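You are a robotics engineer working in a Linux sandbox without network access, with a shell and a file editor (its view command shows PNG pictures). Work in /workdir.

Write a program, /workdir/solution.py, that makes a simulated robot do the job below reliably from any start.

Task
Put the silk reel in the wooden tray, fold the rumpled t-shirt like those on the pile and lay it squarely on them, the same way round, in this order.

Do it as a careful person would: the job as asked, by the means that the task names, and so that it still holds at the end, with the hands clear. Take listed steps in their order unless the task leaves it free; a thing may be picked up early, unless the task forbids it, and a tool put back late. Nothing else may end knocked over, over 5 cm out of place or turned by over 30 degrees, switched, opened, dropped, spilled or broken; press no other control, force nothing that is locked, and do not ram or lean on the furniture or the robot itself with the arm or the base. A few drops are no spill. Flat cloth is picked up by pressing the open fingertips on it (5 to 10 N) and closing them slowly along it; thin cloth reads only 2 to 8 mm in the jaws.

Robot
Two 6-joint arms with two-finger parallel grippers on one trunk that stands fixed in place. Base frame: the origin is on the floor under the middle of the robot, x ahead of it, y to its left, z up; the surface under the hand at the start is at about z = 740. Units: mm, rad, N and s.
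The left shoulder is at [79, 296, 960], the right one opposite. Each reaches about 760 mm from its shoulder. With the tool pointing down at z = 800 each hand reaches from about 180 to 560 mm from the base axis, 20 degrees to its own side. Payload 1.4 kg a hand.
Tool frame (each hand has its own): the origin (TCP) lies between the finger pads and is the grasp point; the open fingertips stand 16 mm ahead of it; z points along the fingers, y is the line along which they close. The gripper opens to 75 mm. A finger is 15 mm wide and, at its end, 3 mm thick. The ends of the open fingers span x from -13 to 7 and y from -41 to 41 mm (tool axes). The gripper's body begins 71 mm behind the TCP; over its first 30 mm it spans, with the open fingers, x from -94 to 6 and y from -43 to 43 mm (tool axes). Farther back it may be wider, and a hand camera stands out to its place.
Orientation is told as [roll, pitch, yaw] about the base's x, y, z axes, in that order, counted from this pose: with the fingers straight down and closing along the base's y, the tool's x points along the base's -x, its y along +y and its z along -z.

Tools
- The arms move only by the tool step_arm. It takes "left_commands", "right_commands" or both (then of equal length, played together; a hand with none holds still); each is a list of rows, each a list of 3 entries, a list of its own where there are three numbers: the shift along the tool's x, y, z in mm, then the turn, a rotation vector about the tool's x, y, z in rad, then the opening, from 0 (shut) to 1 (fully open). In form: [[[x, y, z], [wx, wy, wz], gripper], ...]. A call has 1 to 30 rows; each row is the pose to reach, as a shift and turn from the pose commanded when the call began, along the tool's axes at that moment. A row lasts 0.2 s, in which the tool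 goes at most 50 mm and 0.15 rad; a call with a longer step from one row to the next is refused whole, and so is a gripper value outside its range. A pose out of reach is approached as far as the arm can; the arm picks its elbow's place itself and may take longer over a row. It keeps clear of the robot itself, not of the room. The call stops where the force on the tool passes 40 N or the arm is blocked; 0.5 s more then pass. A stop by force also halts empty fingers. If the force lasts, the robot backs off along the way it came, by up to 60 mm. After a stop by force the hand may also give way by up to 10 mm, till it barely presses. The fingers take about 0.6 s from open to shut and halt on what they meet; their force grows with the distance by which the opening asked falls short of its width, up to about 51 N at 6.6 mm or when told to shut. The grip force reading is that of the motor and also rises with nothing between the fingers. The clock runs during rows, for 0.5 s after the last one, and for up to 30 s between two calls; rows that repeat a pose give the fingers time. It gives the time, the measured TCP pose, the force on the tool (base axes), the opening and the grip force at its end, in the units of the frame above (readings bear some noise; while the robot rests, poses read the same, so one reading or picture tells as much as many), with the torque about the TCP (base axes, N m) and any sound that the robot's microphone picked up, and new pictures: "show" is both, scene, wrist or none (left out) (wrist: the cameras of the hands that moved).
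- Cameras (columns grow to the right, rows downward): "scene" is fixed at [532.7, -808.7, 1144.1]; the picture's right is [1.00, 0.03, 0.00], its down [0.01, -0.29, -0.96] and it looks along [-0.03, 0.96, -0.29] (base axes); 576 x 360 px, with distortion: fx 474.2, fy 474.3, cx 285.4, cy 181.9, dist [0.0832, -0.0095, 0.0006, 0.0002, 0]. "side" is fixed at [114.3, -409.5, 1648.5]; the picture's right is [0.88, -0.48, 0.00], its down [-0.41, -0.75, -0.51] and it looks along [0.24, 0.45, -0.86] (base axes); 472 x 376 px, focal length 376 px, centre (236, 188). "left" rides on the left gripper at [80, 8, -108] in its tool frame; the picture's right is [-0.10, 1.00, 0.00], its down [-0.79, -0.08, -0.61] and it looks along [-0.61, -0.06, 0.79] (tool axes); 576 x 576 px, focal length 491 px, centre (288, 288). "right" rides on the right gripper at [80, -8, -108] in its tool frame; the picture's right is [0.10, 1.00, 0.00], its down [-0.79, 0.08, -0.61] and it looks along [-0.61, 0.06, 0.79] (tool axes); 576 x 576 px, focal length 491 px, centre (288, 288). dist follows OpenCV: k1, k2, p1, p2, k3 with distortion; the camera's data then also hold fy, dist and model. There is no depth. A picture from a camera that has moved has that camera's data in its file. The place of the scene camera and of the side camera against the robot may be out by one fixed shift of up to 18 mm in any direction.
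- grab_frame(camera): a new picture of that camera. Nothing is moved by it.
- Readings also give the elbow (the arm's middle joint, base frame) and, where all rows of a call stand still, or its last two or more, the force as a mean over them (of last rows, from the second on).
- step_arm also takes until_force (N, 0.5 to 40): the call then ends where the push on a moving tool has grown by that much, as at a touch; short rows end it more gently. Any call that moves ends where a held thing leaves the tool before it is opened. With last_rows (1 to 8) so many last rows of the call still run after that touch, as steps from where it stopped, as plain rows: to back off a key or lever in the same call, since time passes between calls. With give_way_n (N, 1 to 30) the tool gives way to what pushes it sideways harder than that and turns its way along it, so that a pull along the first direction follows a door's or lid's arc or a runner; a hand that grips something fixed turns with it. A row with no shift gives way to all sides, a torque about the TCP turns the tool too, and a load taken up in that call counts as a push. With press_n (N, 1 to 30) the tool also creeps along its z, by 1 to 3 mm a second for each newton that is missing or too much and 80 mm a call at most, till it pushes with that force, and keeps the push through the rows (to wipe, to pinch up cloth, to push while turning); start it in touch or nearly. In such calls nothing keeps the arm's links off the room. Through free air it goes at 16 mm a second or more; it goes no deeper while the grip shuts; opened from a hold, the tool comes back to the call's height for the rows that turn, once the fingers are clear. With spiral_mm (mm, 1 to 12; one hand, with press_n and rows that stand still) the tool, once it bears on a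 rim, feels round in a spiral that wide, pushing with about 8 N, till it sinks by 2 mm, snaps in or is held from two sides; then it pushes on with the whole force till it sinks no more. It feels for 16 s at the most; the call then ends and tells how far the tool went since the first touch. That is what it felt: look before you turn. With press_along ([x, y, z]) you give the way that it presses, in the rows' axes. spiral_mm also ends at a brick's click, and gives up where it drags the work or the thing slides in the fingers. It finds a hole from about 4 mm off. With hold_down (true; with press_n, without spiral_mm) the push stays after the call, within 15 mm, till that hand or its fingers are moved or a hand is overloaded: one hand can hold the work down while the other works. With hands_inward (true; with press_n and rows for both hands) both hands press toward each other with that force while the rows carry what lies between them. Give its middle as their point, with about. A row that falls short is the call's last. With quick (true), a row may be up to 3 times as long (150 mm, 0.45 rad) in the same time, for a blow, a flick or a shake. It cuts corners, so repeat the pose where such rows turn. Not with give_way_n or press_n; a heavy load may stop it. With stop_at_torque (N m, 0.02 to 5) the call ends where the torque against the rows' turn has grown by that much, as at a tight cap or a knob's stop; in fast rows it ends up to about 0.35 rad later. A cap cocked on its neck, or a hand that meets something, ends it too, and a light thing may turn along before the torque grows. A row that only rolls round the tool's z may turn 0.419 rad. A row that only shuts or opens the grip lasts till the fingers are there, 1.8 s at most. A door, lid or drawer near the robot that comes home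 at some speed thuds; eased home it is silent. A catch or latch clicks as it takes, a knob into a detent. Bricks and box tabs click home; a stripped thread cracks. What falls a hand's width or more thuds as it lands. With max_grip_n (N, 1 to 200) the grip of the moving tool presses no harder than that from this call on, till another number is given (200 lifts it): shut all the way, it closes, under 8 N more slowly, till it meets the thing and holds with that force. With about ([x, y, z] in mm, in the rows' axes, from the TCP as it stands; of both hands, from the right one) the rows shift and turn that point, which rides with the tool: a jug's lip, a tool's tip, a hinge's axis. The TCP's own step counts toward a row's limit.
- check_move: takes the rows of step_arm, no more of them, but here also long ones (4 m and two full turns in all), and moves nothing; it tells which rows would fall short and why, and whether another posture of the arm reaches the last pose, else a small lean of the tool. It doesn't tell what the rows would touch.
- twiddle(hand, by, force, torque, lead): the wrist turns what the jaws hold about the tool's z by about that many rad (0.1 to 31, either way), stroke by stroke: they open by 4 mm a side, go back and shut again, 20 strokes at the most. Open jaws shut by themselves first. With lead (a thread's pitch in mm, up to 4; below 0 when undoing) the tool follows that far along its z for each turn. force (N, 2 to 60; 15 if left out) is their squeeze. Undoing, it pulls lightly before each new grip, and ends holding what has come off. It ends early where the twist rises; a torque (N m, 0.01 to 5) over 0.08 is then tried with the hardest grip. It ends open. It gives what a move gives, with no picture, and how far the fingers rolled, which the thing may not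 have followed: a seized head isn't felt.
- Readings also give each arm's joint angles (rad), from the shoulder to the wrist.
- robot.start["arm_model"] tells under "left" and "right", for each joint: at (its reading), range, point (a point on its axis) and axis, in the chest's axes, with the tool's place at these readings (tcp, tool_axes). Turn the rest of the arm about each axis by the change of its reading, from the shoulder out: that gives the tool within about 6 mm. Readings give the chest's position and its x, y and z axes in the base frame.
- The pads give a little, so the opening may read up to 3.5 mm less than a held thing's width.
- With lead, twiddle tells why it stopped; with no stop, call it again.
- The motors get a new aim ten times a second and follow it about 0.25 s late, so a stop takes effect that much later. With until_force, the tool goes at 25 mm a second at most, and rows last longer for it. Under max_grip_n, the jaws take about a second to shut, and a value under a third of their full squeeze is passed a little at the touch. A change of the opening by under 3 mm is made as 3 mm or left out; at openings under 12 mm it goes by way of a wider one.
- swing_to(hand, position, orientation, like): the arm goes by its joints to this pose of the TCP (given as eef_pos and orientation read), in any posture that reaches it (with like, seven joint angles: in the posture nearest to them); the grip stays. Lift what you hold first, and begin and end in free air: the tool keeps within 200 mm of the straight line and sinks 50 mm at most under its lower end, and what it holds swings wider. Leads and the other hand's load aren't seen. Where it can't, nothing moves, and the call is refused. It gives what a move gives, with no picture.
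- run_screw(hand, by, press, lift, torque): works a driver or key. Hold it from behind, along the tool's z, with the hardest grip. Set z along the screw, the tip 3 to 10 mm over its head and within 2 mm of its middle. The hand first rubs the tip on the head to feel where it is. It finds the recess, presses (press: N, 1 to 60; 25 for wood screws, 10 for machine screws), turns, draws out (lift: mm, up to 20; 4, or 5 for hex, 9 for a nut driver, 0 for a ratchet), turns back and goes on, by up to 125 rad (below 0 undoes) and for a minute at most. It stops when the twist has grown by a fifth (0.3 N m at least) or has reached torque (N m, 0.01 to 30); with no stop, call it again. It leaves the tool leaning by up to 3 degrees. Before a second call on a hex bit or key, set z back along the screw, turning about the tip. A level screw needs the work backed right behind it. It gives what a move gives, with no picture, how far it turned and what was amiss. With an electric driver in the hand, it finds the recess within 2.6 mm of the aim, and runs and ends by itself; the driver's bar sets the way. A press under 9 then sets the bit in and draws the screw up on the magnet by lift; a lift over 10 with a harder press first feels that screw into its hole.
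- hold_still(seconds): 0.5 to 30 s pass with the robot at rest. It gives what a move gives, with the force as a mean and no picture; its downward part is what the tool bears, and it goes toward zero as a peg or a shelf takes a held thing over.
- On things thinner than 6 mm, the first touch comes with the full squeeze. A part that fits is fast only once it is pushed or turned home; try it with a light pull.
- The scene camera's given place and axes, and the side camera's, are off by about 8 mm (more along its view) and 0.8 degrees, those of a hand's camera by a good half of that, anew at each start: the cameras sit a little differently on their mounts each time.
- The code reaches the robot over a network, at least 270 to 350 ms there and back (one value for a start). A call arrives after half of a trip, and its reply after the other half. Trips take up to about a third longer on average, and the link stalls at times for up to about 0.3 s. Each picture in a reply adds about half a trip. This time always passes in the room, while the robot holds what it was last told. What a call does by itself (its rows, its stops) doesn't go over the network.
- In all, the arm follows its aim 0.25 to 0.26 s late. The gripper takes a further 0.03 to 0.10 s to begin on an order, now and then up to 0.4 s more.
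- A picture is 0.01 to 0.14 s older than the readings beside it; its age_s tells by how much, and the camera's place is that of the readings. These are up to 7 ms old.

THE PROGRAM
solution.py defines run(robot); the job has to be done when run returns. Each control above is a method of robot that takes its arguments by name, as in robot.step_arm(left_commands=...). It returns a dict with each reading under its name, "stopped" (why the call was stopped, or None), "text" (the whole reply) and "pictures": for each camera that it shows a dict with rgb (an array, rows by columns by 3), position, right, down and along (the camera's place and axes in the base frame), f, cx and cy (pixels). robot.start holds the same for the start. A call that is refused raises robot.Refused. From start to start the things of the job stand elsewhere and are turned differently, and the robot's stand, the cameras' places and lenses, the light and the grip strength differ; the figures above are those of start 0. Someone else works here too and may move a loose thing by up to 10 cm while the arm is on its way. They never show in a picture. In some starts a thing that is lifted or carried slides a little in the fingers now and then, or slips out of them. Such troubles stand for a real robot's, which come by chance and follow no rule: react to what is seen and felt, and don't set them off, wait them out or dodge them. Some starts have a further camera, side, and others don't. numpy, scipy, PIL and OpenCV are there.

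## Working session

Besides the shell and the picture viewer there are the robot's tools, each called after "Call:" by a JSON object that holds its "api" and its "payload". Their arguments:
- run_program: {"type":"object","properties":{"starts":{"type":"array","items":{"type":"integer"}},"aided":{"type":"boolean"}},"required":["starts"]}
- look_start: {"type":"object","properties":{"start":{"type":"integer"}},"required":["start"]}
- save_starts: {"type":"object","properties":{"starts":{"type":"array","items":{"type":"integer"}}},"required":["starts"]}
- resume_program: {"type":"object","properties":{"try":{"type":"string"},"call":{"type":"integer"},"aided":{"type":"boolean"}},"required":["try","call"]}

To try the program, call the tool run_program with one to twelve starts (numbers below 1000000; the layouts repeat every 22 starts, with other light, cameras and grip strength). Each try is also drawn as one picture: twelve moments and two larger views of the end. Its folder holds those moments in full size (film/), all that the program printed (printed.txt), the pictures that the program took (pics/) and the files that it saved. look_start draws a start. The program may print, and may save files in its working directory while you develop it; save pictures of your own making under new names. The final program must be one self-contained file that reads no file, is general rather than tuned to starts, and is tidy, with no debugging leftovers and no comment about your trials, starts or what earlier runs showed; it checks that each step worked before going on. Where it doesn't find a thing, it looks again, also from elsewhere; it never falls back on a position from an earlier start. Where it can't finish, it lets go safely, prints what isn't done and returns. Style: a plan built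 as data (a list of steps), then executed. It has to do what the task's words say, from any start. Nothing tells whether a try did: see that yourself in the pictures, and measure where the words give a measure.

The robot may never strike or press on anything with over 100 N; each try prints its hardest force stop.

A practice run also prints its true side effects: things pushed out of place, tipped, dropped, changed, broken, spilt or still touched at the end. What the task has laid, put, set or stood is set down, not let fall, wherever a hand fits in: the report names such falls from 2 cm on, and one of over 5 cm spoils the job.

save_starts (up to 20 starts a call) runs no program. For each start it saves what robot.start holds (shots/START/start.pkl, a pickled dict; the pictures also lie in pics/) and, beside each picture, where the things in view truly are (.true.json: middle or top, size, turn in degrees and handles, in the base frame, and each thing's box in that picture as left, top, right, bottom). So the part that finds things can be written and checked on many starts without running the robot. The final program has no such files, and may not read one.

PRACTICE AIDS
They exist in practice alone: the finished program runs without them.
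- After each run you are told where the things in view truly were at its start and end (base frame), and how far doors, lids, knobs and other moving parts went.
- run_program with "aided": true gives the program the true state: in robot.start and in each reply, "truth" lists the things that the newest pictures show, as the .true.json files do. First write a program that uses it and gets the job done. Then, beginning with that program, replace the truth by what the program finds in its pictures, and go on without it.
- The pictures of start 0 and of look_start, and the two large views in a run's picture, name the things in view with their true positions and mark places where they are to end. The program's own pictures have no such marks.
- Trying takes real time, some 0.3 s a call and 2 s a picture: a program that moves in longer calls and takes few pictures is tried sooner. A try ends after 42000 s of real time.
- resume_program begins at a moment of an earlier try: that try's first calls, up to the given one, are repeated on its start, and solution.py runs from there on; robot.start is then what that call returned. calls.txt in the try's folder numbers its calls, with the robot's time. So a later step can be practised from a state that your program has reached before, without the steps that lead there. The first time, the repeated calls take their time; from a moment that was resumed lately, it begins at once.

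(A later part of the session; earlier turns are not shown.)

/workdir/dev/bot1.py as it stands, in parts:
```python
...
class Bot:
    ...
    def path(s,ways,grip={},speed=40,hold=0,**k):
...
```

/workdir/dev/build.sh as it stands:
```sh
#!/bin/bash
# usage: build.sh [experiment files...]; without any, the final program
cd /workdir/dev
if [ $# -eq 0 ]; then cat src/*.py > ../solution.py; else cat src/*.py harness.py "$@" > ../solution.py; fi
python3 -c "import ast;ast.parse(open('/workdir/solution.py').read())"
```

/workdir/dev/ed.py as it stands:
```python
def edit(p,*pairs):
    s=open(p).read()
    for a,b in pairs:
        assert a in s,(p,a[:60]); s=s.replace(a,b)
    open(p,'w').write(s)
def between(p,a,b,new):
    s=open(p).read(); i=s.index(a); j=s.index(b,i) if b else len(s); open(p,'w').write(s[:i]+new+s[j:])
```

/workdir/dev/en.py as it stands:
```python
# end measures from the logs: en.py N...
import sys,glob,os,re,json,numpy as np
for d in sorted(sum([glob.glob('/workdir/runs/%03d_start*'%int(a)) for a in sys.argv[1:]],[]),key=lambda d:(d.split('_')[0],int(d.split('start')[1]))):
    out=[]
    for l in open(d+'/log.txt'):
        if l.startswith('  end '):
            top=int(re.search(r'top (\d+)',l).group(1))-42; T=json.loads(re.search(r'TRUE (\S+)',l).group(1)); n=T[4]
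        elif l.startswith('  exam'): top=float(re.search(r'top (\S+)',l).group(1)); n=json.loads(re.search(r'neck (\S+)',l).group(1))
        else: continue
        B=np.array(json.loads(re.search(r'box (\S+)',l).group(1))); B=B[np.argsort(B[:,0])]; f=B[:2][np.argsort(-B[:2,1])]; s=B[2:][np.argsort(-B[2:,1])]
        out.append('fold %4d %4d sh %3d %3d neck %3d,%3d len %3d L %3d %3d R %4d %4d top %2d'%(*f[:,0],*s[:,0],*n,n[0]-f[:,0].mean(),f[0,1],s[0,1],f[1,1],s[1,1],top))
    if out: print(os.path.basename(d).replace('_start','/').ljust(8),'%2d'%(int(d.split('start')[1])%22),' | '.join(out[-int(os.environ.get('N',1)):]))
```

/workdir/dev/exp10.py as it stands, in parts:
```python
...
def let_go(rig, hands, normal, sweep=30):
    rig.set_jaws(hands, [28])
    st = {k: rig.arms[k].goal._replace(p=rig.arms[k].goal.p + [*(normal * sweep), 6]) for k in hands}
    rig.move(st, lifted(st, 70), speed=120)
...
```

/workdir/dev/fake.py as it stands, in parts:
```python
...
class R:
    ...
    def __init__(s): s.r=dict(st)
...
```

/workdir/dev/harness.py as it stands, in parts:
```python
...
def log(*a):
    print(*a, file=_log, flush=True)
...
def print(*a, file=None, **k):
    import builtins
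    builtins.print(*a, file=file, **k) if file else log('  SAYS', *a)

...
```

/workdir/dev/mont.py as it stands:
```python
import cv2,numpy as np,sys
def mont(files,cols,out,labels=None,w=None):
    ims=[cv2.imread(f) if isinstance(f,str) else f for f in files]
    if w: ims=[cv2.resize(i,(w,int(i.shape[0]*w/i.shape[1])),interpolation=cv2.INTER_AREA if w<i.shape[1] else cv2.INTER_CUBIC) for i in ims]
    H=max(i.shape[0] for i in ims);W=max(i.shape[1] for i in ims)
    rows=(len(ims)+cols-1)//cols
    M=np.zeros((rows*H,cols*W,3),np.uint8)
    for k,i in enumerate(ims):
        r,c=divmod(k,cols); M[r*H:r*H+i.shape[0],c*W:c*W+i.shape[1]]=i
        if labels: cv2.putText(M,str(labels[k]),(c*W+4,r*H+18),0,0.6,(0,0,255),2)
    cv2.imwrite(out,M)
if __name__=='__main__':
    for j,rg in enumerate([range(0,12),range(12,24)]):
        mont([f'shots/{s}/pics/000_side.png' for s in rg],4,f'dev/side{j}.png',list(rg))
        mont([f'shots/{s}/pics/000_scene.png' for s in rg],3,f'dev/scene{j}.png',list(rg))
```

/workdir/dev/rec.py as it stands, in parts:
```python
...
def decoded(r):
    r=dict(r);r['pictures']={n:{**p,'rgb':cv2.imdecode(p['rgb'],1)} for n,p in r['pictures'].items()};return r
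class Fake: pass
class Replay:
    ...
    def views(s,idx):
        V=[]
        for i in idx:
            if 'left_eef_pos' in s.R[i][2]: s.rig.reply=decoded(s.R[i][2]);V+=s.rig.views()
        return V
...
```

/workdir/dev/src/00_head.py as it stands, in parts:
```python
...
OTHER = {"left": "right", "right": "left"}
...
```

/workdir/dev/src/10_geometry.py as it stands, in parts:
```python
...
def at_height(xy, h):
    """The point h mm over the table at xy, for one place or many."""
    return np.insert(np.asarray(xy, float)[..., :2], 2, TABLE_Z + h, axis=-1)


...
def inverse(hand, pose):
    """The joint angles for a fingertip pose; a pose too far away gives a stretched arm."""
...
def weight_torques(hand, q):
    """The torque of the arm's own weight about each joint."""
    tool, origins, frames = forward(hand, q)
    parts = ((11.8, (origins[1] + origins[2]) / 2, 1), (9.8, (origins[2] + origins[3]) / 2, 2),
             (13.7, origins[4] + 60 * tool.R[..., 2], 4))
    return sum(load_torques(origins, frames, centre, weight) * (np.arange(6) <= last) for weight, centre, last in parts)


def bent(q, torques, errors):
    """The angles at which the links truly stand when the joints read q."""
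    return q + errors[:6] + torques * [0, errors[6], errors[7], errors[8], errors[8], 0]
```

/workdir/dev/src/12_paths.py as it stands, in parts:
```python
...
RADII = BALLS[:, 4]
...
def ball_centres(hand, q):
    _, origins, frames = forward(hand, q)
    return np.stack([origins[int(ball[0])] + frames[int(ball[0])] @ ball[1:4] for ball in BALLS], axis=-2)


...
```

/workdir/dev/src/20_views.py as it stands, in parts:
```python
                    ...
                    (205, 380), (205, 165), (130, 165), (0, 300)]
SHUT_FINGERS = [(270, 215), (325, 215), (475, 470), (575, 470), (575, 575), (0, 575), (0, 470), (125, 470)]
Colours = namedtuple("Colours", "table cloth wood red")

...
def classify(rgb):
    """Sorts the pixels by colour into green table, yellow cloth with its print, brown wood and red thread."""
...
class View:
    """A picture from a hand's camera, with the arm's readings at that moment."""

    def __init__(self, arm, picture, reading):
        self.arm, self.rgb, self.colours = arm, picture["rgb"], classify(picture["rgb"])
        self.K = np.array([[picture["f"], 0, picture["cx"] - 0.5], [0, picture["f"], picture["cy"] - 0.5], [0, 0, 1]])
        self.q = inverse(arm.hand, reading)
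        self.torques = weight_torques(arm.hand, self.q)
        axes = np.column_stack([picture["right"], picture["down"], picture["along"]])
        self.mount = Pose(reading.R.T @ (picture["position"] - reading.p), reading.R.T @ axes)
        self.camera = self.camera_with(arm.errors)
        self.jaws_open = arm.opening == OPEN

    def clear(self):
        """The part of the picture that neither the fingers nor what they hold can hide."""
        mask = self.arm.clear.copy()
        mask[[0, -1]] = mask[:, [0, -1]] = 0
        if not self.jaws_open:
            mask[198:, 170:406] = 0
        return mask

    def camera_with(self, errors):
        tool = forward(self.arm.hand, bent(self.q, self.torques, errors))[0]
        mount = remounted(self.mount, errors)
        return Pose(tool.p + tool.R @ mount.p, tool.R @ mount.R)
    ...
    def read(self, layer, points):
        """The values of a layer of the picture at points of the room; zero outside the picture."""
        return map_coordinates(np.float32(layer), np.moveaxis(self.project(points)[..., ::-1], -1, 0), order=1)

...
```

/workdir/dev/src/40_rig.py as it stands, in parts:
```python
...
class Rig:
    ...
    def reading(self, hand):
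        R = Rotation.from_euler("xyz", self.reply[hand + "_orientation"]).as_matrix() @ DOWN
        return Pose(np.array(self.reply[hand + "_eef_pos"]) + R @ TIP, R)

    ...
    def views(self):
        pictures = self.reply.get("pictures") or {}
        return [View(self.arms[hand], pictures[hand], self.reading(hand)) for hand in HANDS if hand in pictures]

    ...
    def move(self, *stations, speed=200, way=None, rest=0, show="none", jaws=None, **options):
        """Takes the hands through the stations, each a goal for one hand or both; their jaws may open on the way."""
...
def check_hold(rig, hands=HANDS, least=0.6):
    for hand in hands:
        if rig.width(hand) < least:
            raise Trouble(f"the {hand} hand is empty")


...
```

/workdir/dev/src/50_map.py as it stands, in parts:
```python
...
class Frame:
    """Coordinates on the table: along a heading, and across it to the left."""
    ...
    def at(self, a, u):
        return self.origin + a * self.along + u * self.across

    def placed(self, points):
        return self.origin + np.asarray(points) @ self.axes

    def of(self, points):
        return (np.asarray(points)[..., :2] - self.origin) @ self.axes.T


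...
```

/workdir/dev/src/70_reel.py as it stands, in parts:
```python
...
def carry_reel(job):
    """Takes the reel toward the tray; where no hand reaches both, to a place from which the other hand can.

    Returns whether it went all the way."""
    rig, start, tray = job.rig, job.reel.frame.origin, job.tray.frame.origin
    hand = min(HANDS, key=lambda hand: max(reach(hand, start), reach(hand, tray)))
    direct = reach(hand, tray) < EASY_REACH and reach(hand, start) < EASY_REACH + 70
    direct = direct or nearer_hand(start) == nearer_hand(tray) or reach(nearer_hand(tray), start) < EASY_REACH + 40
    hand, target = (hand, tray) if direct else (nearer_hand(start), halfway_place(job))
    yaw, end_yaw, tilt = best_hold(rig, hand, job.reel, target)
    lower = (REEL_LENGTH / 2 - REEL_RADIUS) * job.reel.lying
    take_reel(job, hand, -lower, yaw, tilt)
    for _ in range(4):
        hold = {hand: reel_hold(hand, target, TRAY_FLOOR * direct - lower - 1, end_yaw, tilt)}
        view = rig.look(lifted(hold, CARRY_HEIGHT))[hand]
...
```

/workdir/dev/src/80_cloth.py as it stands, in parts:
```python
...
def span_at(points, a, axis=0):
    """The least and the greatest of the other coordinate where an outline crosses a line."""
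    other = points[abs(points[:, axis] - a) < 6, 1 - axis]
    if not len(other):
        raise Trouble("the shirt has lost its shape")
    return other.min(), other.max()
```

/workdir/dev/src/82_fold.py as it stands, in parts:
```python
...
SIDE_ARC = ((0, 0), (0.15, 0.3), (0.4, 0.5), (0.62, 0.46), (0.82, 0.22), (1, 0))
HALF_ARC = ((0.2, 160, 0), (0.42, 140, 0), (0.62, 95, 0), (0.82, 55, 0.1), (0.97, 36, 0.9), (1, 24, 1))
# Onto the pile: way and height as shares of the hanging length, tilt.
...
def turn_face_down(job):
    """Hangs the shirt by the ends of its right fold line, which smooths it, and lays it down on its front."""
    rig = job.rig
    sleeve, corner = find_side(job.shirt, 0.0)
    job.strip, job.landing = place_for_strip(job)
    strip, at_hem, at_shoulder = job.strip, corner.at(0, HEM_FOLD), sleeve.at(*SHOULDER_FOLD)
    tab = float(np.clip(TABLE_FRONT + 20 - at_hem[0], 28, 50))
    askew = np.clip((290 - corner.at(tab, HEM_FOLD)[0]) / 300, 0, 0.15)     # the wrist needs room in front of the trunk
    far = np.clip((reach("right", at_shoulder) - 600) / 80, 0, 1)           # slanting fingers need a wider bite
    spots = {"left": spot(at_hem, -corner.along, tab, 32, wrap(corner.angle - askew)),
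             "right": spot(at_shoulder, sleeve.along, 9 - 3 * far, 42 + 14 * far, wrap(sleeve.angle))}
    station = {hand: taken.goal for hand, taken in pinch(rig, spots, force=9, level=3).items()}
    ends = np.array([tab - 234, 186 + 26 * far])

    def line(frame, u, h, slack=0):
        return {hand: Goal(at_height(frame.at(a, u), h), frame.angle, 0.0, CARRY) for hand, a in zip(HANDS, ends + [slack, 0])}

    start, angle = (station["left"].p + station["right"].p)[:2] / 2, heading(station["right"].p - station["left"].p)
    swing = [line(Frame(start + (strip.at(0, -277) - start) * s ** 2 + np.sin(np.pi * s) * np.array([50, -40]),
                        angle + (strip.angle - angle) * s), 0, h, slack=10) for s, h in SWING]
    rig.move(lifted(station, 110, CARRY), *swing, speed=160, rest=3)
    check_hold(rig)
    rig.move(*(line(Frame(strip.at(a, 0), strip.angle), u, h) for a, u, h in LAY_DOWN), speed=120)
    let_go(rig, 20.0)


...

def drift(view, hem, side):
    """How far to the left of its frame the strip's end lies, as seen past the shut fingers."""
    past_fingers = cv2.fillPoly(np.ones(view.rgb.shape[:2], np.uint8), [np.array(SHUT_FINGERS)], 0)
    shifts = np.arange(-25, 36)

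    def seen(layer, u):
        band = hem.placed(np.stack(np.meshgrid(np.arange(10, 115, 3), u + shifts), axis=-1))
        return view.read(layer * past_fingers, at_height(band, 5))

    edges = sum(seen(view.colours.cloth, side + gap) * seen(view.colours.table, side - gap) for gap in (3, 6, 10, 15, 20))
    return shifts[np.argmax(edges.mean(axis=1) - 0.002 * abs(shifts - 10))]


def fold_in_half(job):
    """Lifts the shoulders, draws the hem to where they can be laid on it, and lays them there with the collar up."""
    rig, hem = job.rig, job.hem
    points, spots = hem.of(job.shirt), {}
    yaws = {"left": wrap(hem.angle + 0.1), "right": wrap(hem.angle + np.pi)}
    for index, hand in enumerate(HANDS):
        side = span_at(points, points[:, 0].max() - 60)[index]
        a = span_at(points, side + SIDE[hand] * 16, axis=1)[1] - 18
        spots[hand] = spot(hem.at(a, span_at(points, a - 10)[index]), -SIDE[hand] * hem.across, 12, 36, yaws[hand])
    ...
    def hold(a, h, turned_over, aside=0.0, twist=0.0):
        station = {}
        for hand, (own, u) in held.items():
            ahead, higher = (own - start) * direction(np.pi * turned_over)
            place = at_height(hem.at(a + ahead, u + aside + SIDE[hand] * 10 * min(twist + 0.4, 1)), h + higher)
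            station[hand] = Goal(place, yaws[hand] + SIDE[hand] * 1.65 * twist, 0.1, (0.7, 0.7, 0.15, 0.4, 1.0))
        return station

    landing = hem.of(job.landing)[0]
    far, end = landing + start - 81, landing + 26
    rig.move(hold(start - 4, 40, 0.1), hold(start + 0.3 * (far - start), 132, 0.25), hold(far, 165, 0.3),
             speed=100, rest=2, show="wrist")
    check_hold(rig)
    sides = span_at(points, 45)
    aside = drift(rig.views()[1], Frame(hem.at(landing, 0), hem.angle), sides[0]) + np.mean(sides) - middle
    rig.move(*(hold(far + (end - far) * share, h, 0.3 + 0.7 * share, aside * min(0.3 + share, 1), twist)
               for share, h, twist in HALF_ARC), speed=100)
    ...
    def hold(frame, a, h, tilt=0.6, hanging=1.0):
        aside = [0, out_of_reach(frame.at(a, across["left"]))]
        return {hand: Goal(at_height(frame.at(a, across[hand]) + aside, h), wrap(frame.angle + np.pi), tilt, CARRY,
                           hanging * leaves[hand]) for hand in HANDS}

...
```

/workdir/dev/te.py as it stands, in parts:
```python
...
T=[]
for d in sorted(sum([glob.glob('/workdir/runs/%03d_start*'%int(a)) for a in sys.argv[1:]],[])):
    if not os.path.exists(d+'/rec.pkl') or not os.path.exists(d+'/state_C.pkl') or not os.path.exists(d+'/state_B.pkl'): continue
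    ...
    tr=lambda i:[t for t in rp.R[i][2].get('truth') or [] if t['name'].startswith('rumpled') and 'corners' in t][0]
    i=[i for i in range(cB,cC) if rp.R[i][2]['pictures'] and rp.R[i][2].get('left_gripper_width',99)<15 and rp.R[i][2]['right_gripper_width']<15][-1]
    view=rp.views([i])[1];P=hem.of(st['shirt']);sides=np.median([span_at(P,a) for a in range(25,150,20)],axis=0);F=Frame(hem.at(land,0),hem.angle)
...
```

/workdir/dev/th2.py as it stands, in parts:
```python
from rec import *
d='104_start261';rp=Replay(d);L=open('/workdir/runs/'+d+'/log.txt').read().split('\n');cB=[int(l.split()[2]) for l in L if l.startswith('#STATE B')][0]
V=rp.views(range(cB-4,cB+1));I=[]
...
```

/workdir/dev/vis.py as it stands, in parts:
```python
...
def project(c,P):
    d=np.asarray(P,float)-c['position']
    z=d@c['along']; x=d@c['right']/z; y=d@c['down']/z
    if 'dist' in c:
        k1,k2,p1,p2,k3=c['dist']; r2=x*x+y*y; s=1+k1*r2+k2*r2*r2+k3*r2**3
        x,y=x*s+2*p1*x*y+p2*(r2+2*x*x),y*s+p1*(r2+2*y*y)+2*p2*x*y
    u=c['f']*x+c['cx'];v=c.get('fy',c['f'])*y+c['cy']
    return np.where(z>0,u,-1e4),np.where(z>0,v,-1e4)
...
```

```bash
cd /workdir/dev; cp -r src old/src9; cat > oa.py <<'EOF'
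from rec import *
def arm_mask(view,q):
    m=np.zeros(view.rgb.shape[:2],np.uint8)
    C=ball_centres(OTHER[view.arm.hand],q); z=(C-view.camera.p)@view.camera.R[:,2]
    for c,d,r in zip(view.project(C),z,RADII):
        if d>r and abs(c).max()<3000: cv2.circle(m,tuple(int(x) for x in c),int((r+6)*view.K[0,0]/d),1,-1)
    return m
T=[]
for d in sorted(glob.glob('/workdir/runs/%03d_start*'%int(sys.argv[1]))):
    run=os.path.basename(d);rp=Replay(run);L=open(d+'/log.txt').read().split('\n')
    S={l.split()[1]:int(l.split()[2]) for l in L if l.startswith('#STATE')}
    out=[]
    for i in range(S['S']+1,S['C']+1):
        r=rp.R[i][2]
        if not r['pictures'] or 'left_eef_pos' not in r: continue
        for v in rp.views([i]):
            o=OTHER[v.arm.hand]; q=inverse(o,rp.rig.reading(o)); a=rp.rig.arms[o]
            m=arm_mask(v,bent(q,weight_torques(o,q),a.errors))*v.arm.clear
            if m.sum()>3000:
                st=[k for k in 'RABC' if i<=S[k]][0]
                out.append('%s%d%s:%d/%d'%(st,i,v.arm.hand[0],m.sum()/1000,(m*v.colours.table).sum()/1000))
                if st in 'ABC' and r[v.arm.hand+'_gripper_width']>70 and m.sum()>15000:
                    im=v.rgb[...,::-1].copy(); im[(v.colours.table)&(np.indices(m.shape).sum(0)%8==0)]=(255,0,0); cv2.drawContours(im,cv2.findContours(m,0,1)[0],-1,(0,0,255),2); cv2.putText(im,run[-3:]+out[-1],(2,30),0,1,(0,0,255),2); T.append(cv2.resize(im[:400],(288,200),interpolation=cv2.INTER_AREA))
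    print(run[-3:],*out)
T=T[:30];T+=[0*T[0]]*(-len(T)%6);cv2.imwrite('t.png',np.vstack([np.hstack(T[i:i+6]) for i in range(0,len(T),6)]))
EOF
time python3 oa.py 104
```

```text
242
247
249
251 R35l:21/2
252
253
255 R54l:5/2
257 R35l:11/2
259
261 B121r:50/16
262
263
real	0m13.410s
user	0m13.044s
sys	0m0.462s
```

```bash
cd /workdir/dev; ls /workdir/runs | sed 's/_.*//' | sort | uniq -c | awk '$1>5{printf "%s:%s ",$2,$1}'; echo; python3 oa.py 86 2>&1 | tail -13; python3 oa.py 97 2>&1 | tail -13;  python3 oa.py 104 >/dev/null
```

```text
005:6 006:10 007:11 008:10 010:11 011:11 012:11 013:11 014:12 015:12 019:12 054:12 066:12 083:12 084:12 085:12 086:10 088:12 089:7 097:12 104:12 
Traceback (most recent call last):
  File "/workdir/dev/oa.py", line 10, in <module>
    run=os.path.basename(d);rp=Replay(run);L=open(d+'/log.txt').read().split('\n')
                               ~~~~~~^^^^^
  File "/workdir/dev/rec.py", line 15, in __init__
    s.R=load(run);f=Fake();f.start=decoded(s.R[0][2]);s.rig=Rig(f)
        ~~~~^^^^^
  File "/workdir/dev/rec.py", line 6, in load
    f=open(f'/workdir/runs/{run}/rec.pkl','rb');R=[]
FileNotFoundError: [Errno 2] No such file or directory: '/workdir/runs/086_start109/rec.pkl'
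228
233 R35l:8/1
234
236 R35l:3/3
237
238
239
241
Traceback (most recent call last):
  File "/workdir/dev/oa.py", line 25, in <module>
    T=T[:30];T+=[0*T[0]]*(-len(T)%6);cv2.imwrite('t.png',np.vstack([np.hstack(T[i:i+6]) for i in range(0,len(T),6)]))
                   ~^^^
IndexError: list index out of range
```

View /workdir/dev/t.png

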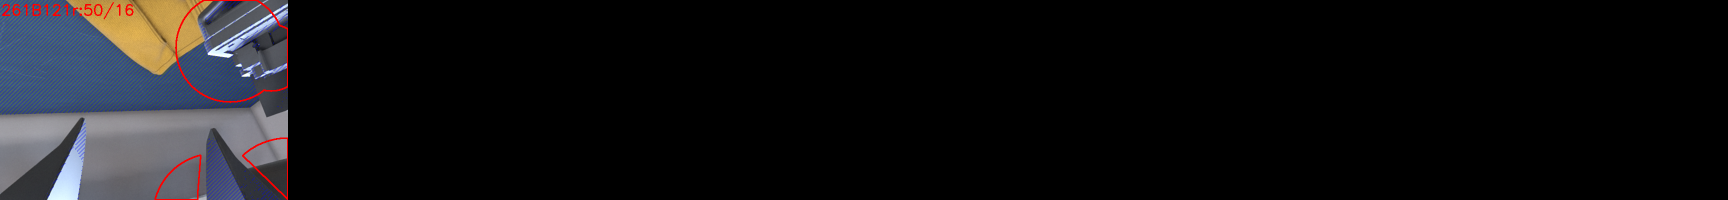

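```bash
cd /workdir/dev; cat > e1.py <<'EOF'
from ed import *
edit('src/20_views.py',
('SHUT_FINGERS = [(270, 215), (325, 215), (475, 470), (575, 470), (575, 575), (0, 575), (0, 470), (125, 470)]\n',''),
('''    def __init__(self, arm, picture, reading):
        self.arm, self.rgb, self.colours = arm, picture["rgb"], classify(picture["rgb"])
''','''    def __init__(self, arm, picture, reading, other_reading):
        self.arm, self.rgb, self.colours = arm, picture["rgb"], classify(picture["rgb"])
        self.other_arm = ball_centres(OTHER[arm.hand], inverse(OTHER[arm.hand], other_reading))
'''),
("with the arm's readings at that moment","with both arms' readings at that moment"),
('''        """The part of the picture that neither the fingers nor what they hold can hide."""''','''        """The part of the picture that the fingers, what they hold and the other arm cannot hide."""'''),
('''            mask[198:, 170:406] = 0
''','''            mask[198:, 170:406] = 0
        depths = (self.other_arm - self.camera.p) @ self.camera.R[:, 2]
        for middle, radius, depth in zip(self.project(self.other_arm), RADII + 6, depths):
            if depth > radius:
                cv2.circle(mask, middle.astype(int).tolist(), int(radius * self.K[0, 0] / depth), 0, -1)
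'''))
edit('src/40_rig.py',
('''        return [View(self.arms[hand], pictures[hand], self.reading(hand)) for hand in HANDS if hand in pictures]''',
'''        return [View(self.arms[hand], pictures[hand], self.reading(hand), self.reading(OTHER[hand]))
                for hand in HANDS if hand in pictures]'''))
edit('src/70_reel.py',('EASY_REACH + 70','EASY_REACH + 48'))
edit('src/82_fold.py',
('''HALF_ARC = ((0.2, 160, 0), (0.42, 140, 0), (0.62, 95, 0), (0.82, 55, 0.1), (0.97, 36, 0.9), (1, 24, 1))''',
'''HALF_ARC = ((0.2, 160, 0), (0.42, 140, 0), (0.66, 87, 0)), ((0.82, 55, 0.1), (0.97, 36, 0.9), (1, 24, 1))
USUAL_DRIFT = 8.0          # to the left, of a strip that is drawn along by its shoulders'''))
between('src/82_fold.py','def drift(','def fold_in_half','''def drift(view, hem, side):
    """How far the strip's lower layer has moved to the left, as its side edge shows under the lifted shoulders."""
    shifts, clear = USUAL_DRIFT + np.arange(-35, 36), view.clear()

    def seen(layer, u):
        band = hem.placed(np.stack(np.meshgrid(np.arange(50, 160, 3), u + shifts), axis=-1))
        return view.read(layer * clear, at_height(band, 5))

    edges = sum(seen(view.colours.cloth, side + gap) * seen(view.colours.table, side - gap) for gap in (3, 6, 10, 15, 20))
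    return shifts[np.argmax(edges.mean(axis=1) - 0.01 * abs(shifts - USUAL_DRIFT))]


''')
between('src/82_fold.py','''    landing = hem.of(job.landing)[0]''','''    check_hold(rig)
    let_go(rig, 24.0''','''    def arc(part, aside):
        return (hold(far + (end - far) * share, h, 0.3 + 0.7 * share, aside * min(0.3 + share, 1), twist) for share, h, twist in part)

    landing = hem.of(job.landing)[0]
    far, end = landing + start - 81, landing + 26
    sides = np.median([span_at(points, a) for a in range(25, 150, 20)], axis=0)
    rig.move(hold(start - 4, 40, 0.1), hold(start + 0.3 * (far - start), 132, 0.25), hold(far, 165, 0.3), speed=100, rest=2)
    check_hold(rig)
    rig.move(*arc(HALF_ARC[0], USUAL_DRIFT + sides.mean() - middle), speed=100, rest=1, show="wrist")
    aside = drift(rig.views()[0], Frame(hem.at(landing, 0), hem.angle), sides[0]) + sides.mean() - middle
    rig.move(*arc(HALF_ARC[1], aside), speed=100)
''')
EOF
python3 e1.py; sed -n '/^def drift/,/^def is_folded/p' src/82_fold.py; grep -n "View(" *.py src/*.py | grep -v "^x[2-9]" | head; ./build.sh x1.py; time python3 fake.py 257; tail -40 /tmp/dry_start257/log.txt | grep -v '^#'
```

```text
def drift(view, hem, side):
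    """How far the strip's lower layer has moved to the left, as its side edge shows under the lifted shoulders."""
    shifts, clear = USUAL_DRIFT + np.arange(-35, 36), view.clear()

    def seen(layer, u):
        band = hem.placed(np.stack(np.meshgrid(np.arange(50, 160, 3), u + shifts), axis=-1))
        return view.read(layer * clear, at_height(band, 5))

    edges = sum(seen(view.colours.cloth, side + gap) * seen(view.colours.table, side - gap) for gap in (3, 6, 10, 15, 20))
    return shifts[np.argmax(edges.mean(axis=1) - 0.01 * abs(shifts - USUAL_DRIFT))]


def fold_in_half(job):
    """Lifts the shoulders, draws the hem to where they can be laid on it, and lays them there with the collar up."""
    rig, hem = job.rig, job.hem
    points, spots = hem.of(job.shirt), {}
    yaws = {"left": wrap(hem.angle + 0.1), "right": wrap(hem.angle + np.pi)}
    for index, hand in enumerate(HANDS):
        side = span_at(points, points[:, 0].max() - 60)[index]
        a = span_at(points, side + SIDE[hand] * 16, axis=1)[1] - 18
        spots[hand] = spot(hem.at(a, span_at(points, a - 10)[index]), -SIDE[hand] * hem.across, 12, 36, yaws[hand])
    held = {hand: hem.of(taken.goal.p) for hand, taken in pinch(rig, spots, force=8, level=8).items()}
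    start, middle = np.mean(list(held.values()), axis=0)

    def hold(a, h, turned_over, aside=0.0, twist=0.0):
        station = {}
        for hand, (own, u) in held.items():
            ahead, higher = (own - start) * direction(np.pi * turned_over)
            place = at_height(hem.at(a + ahead, u + aside + SIDE[hand] * 10 * min(twist + 0.4, 1)), h + higher)
            station[hand] = Goal(place, yaws[hand] + SIDE[hand] * 1.65 * twist, 0.1, (0.7, 0.7, 0.15, 0.4, 1.0))
        return station

    def arc(part, aside):
        return (hold(far + (end - far) * share, h, 0.3 + 0.7 * share, aside * min(0.3 + share, 1), twist) for share, h, twist in part)

    landing = hem.of(job.landing)[0]
    far, end = landing + start - 81, landing + 26
    sides = np.median([span_at(points, a) for a in range(25, 150, 20)], axis=0)
    rig.move(hold(start - 4, 40, 0.1), hold(start + 0.3 * (far - start), 132, 0.25), hold(far, 165, 0.3), speed=100, rest=2)
    check_hold(rig)
    rig.move(*arc(HALF_ARC[0], USUAL_DRIFT + sides.mean() - middle), speed=100, rest=1, show="wrist")
    aside = drift(rig.views()[0], Frame(hem.at(landing, 0), hem.angle), sides[0]) + sides.mean() - middle
    rig.move(*arc(HALF_ARC[1], aside), speed=100)
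    check_hold(rig)
    let_go(rig, 24.0, sweep=-42 * hem.along, apart=-12 * hem.across)
    job.strip = Frame(hem.at(end + 45, middle + aside), hem.angle)


def is_folded(job):
e1.py:20:('''        return [View(self.arms[hand], pictures[hand], self.reading(hand)) for hand in HANDS if hand in pictures]''',
e1.py:21:'''        return [View(self.arms[hand], pictures[hand], self.reading(hand), self.reading(OTHER[hand]))
src/40_rig.py:69:        return [View(self.arms[hand], pictures[hand], self.reading(hand), self.reading(OTHER[hand]))
  matches 999 room 758 760 True
R t 0.0
   tray [266,271] 0  true [266,271,750]
   silk reel [532,-309] 0  true [532,-309,761]
  carry right to [266,271] [-1,70,26]
  hold r off[2,1,8] ang[-1,27,0] w30.0
  hold r off[-2,-1,-6] ang[71,33,0] w30.0
   silk reel [266,271] 0  true [532,-309,761]
   tray [266,271] 0  true [266,271,750]
  seen 4 area 68 a -131..185 [-122,-30] [-210,60] [-234,154] [-116,230] sides [225,368,290,321] top 54 TRUE [[-60,140],[-175,-88],[76,-245],[67,193],[195,-7]]
A t 0.0
  SAYS Could not lay the t-shirt face down with one side folded in: the shirt shows no flat sleeve.
  seen 4 area 67 a -186..128 [-132,-40] [-220,50] [-244,142] [-128,216] sides [225,368,290,321] top 54 TRUE [[-115,130],[-230,-98],[21,-255],[12,183],[140,-17]]
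  FAILED
real	0m5.213s
user	0m5.862s
sys	0m0.251s
```

```bash
cd /workdir/dev; cat fake.py; time python3 fake.py 15; tail -60 /tmp/dry_start15/log.txt | grep -v '^#' | cut -c1-150
```

```text
# dry run: ideal robot, pictures replayed; only to catch coding errors
import sys,os,pickle,numpy as np,json,glob
from scipy.spatial.transform import Rotation as Rot
s=int(sys.argv[1]);d=f'/tmp/dry_start{s}';os.makedirs(d,exist_ok=True);os.chdir(d)
if os.path.exists('log.txt'): os.remove('log.txt')
st=pickle.load(open(f'/workdir/shots/{s%22}/start.pkl','rb'));st['truth']=json.load(open(f'/workdir/shots/{s%22}/pics/000_side.true.json'))['things']
D=np.diag([-1.,1,-1])
class R:
    class Refused(Exception): pass
    start=st
    def __init__(s): s.r=dict(st)
    def step_arm(s,**k):
        r=dict(s.r);r['pictures']={}
        for h in('left','right'):
            if h+'_commands' in k:
                rows=k[h+'_commands'];assert 1<=len(rows)<=30
                a=np.array([[0,0,0]]+[x[0] for x in rows]);assert np.linalg.norm(np.diff(a,axis=0),axis=1).max()<=50,('step',a)
                w=Rot.from_rotvec([[0,0,0]]+[x[1] for x in rows]);assert (w[:-1].inv()*w[1:]).magnitude().max()<=.15,'turn'
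                assert all(0<=x[2]<=1 for x in rows)
                A=Rot.from_euler('xyz',r[h+'_orientation']).as_matrix()@D
                r[h+'_eef_pos']=list(np.array(r[h+'_eef_pos'])+A@rows[-1][0]);r[h+'_orientation']=list(Rot.from_matrix(A@w[-1].as_matrix()@D).as_euler('xyz'))
                r[h+'_gripper_width']=max(R.thick,rows[-1][2]*75)
                if k.get('show')=='wrist':
                    p=st['pictures'][h];A0=Rot.from_euler('xyz',st[h+'_orientation']).as_matrix()@D;A=Rot.from_euler('xyz',r[h+'_orientation']).as_matrix()@D;T=A@A0.T
                    q=dict(p,position=np.array(r[h+'_eef_pos'])+T@(p['position']-st[h+'_eef_pos']),right=T@p['right'],down=T@p['down'],along=T@p['along'])
                    sys.path.insert(0,'/workdir/dev');from vis import project;import cv2
                    u,v=np.meshgrid(np.arange(576)-287.5,np.arange(576)-287.5);dd=u[...,None]*q['right']+v[...,None]*q['down']+491.1*q['along']
                    P=q['position']+dd*((742-q['position'][2])/np.minimum(dd[...,2:],-1));c=st['pictures']['side'];a,b=project(c,P)
                    q['rgb']=cv2.remap(c['rgb'],a.astype('f4'),b.astype('f4'),1);r['pictures'][h]=q
        s.r=r;return r
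    def check_move(s,**k): return {'text':'every row is in reach'}
    def swing_to(s,**k): return dict(s.r,pictures={})
    def grab_frame(s,camera): return {'pictures':{camera:st['pictures'][camera]},'text':'','stopped':None}
    def hold_still(s,seconds): return dict(s.r,pictures={})
g={};exec(compile(open('/workdir/solution.py').read(),'solution.py','exec'),g);g['calibrate']=lambda *a:999;g['find_fingers']=None
_A=g['Arm'].__init__
def init(s,*h):
    _A(s,*h);import cv2;s.clear=np.zeros((576,576),'u1');cv2.fillPoly(s.clear,[np.array(g['CLEAR_OF_GRIPPER'])],1);s.clear[:]=1
g['Arm'].__init__=init
SH={4:[(195,92),(220,57),(220,-57),(173,-140),(92,-255),(10,-193),(27,-159),(-220,-156),(-220,92)],8:[(195,92),(220,57),(220,-57),(195,-92),(-220,-92),(-220,92)],14:[(110,92),(110,-92),(-90,-92),(-112,-57),(-112,57),(-90,92)]}
_see=g['see_shirt']
def see(job,frame,targets,level):
    _see(job,frame,targets,level)
    if level in SH: job.shirt=g['outlines'](g['painted'](frame.placed(np.array(SH[level]))))[0]
g['see_shirt']=see;g['edge_shift']=lambda *a:0.0
T={t['name'].split()[0]:t for t in st['truth'] if 'centre' in t}
import json;T=json.load(open('/workdir/dev/layouts.json'))[str(s%22)];where={'reel':np.array(T['silk']['centre'][:2])}
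def fake(f,place):
    real=g[f]
    def h(views): real(views);return g['Sight'](g['Frame'](place(),0.),True)
    g[f]=h
fake('find_reel',lambda:where['reel']);fake('find_tray',lambda:T['wooden']['centre']);fake('find_pile',lambda:T['folded']['centre'])
_carry=g['carry_reel'];g['reel_near']=lambda v,p:g['Sight'](g['Frame'](p[0],0.),True) if len(p) else None
def carry(job):
    R.thick=30;r=_carry(job);R.thick=7.2;where['reel']=job.reel.frame.origin;return r
def _old(job):
    R.thick=30;_carry(job);R.thick=7.2;where['reel']=job.reel.frame.origin
g['carry_reel']=carry;R.thick=7.2;g['is_over_tray']=lambda *a:True
_oh=g['overhang'];g['overhang']=lambda job:_oh(job)*0
g['run'](R())

S t 0.0
  matches 999 room 758 760 True
R t 0.0
   tray [266,271] 0  true [266,271,750]
   silk reel [532,-309] 0  true [532,-309,761]
  carry right to [266,271] [-1,70,26]
  hold r off[2,1,8] ang[-1,27,0] w30.0
  hold r off[-2,-1,-6] ang[71,33,0] w30.0
   silk reel [266,271] 0  true [532,-309,761]
   tray [266,271] 0  true [266,271,750]
  seen 4 area 68 a -131..185 [-122,-30] [-210,60] [-234,154] [-116,230] sides [225,368,290,321] top 54 TRUE [[-60,140],[-175,-88],[76,-245],[67,193],[
A t 0.0
  SAYS Could not lay the t-shirt face down with one side folded in: the shirt shows no flat sleeve.
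  seen 4 area 67 a -186..128 [-132,-40] [-220,50] [-244,142] [-128,216] sides [225,368,290,321] top 54 TRUE [[-115,130],[-230,-98],[21,-255],[12,183],
  FAILED
real	0m5.348s
user	0m5.963s
sys	0m0.292s
```

```bash
cd /workdir/dev; for s in 0 7 21; do python3 fake.py $s; tail -60 /tmp/dry_start$s/log.txt | grep -v '^#' | grep -E "^[A-Z]|SAYS|FAILED|drift|Error|carry" | cut -c1-150; done
```

```text
D t 0.0
E t 0.0
D t 0.0
E t 0.0
  drift -27.0
D t 0.0
E t 0.0
```

```bash
cd /workdir/dev; python3 en.py 97 104
```

```text
097/220   0 fold  -96 -103 sh  98 112 neck  89,-11 len 188 L  88  92 R -105  -92 top 32
097/221   1 fold  -93 -110 sh 116 110 neck 123, 10 len 224 L  95  94 R -100  -83 top 31
097/222   2 fold -105 -112 sh  94  97 neck  99, 12 len 207 L  78 100 R  -98  -74 top 29
097/223   3 fold  -95 -104 sh 103 112 neck 109,  6 len 208 L  77  92 R -106  -91 top 31
097/228   8 fold  -98 -115 sh  96  75 neck  97,  4 len 203 L  92  80 R  -95  -91 top 29
097/233  13 fold  -85 -104 sh 110 104 neck 100,  3 len 194 L  99  93 R  -97  -80 top 39
097/234  14 fold  -95 -111 sh  97 108 neck 107, -4 len 210 L  95 103 R -101  -88 top 28
097/236  16 fold  -85 -108 sh 101 107 neck 103,  3 len 199 L  94  91 R  -92  -93 top 38
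097/237  17 fold  -98 -106 sh  97 113 neck  72, 16 len 174 L  75  98 R -107  -63 top 35
097/238  18 fold  -98 -108 sh 101 114 neck 102, -2 len 205 L  82  80 R -103  -90 top 31
097/239  19 fold -104 -110 sh 107 104 neck  76,  6 len 183 L  90  89 R -104  -89 top 32
097/241  21 fold -116  -86 sh  99 113 neck  97, 40 len 198 L  81 104 R  -97  -60 top 37
104/242   0 fold -103 -118 sh 100 100 neck 106,-16 len 216 L  94  86 R  -89  -88 top 29
104/247   5 fold -108 -113 sh  93  97 neck 104,  7 len 214 L  85 102 R -100  -78 top 30
104/249   7 fold -104 -120 sh  77  87 neck  95,  8 len 207 L  98 105 R -100  -89 top 32
104/251   9 fold  -96 -123 sh  90  89 neck  99,  0 len 208 L 101  98 R  -93  -95 top 29
104/252  10 fold -120 -117 sh  82  92 neck  98,  5 len 216 L  75  90 R -103  -72 top 28
104/253  11 fold -103 -119 sh 106  91 neck 107, 17 len 218 L 101  87 R  -97  -97 top 32
104/255  13 fold -104 -113 sh  91  87 neck  95,-14 len 203 L  89  84 R -106 -106 top 39
104/257  15 fold -121 -107 sh 102  41 neck  66,  8 len 180 L  79  94 R -106 -109 top 42
104/259  17 fold -110 -105 sh  75  96 neck  95, 11 len 202 L  95 107 R -103  -87 top 32
104/261  19 fold -103  -89 sh 102  84 neck  87,  6 len 183 L 106  78 R  -76  -91 top 43
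104/262  20 fold -100 -125 sh  87  88 neck  90, -4 len 202 L  96  94 R -101 -102 top 32
104/263  21 fold  -98 -114 sh  77  79 neck  73, -2 len 179 L  94  81 R  -90  -85 top 43
```

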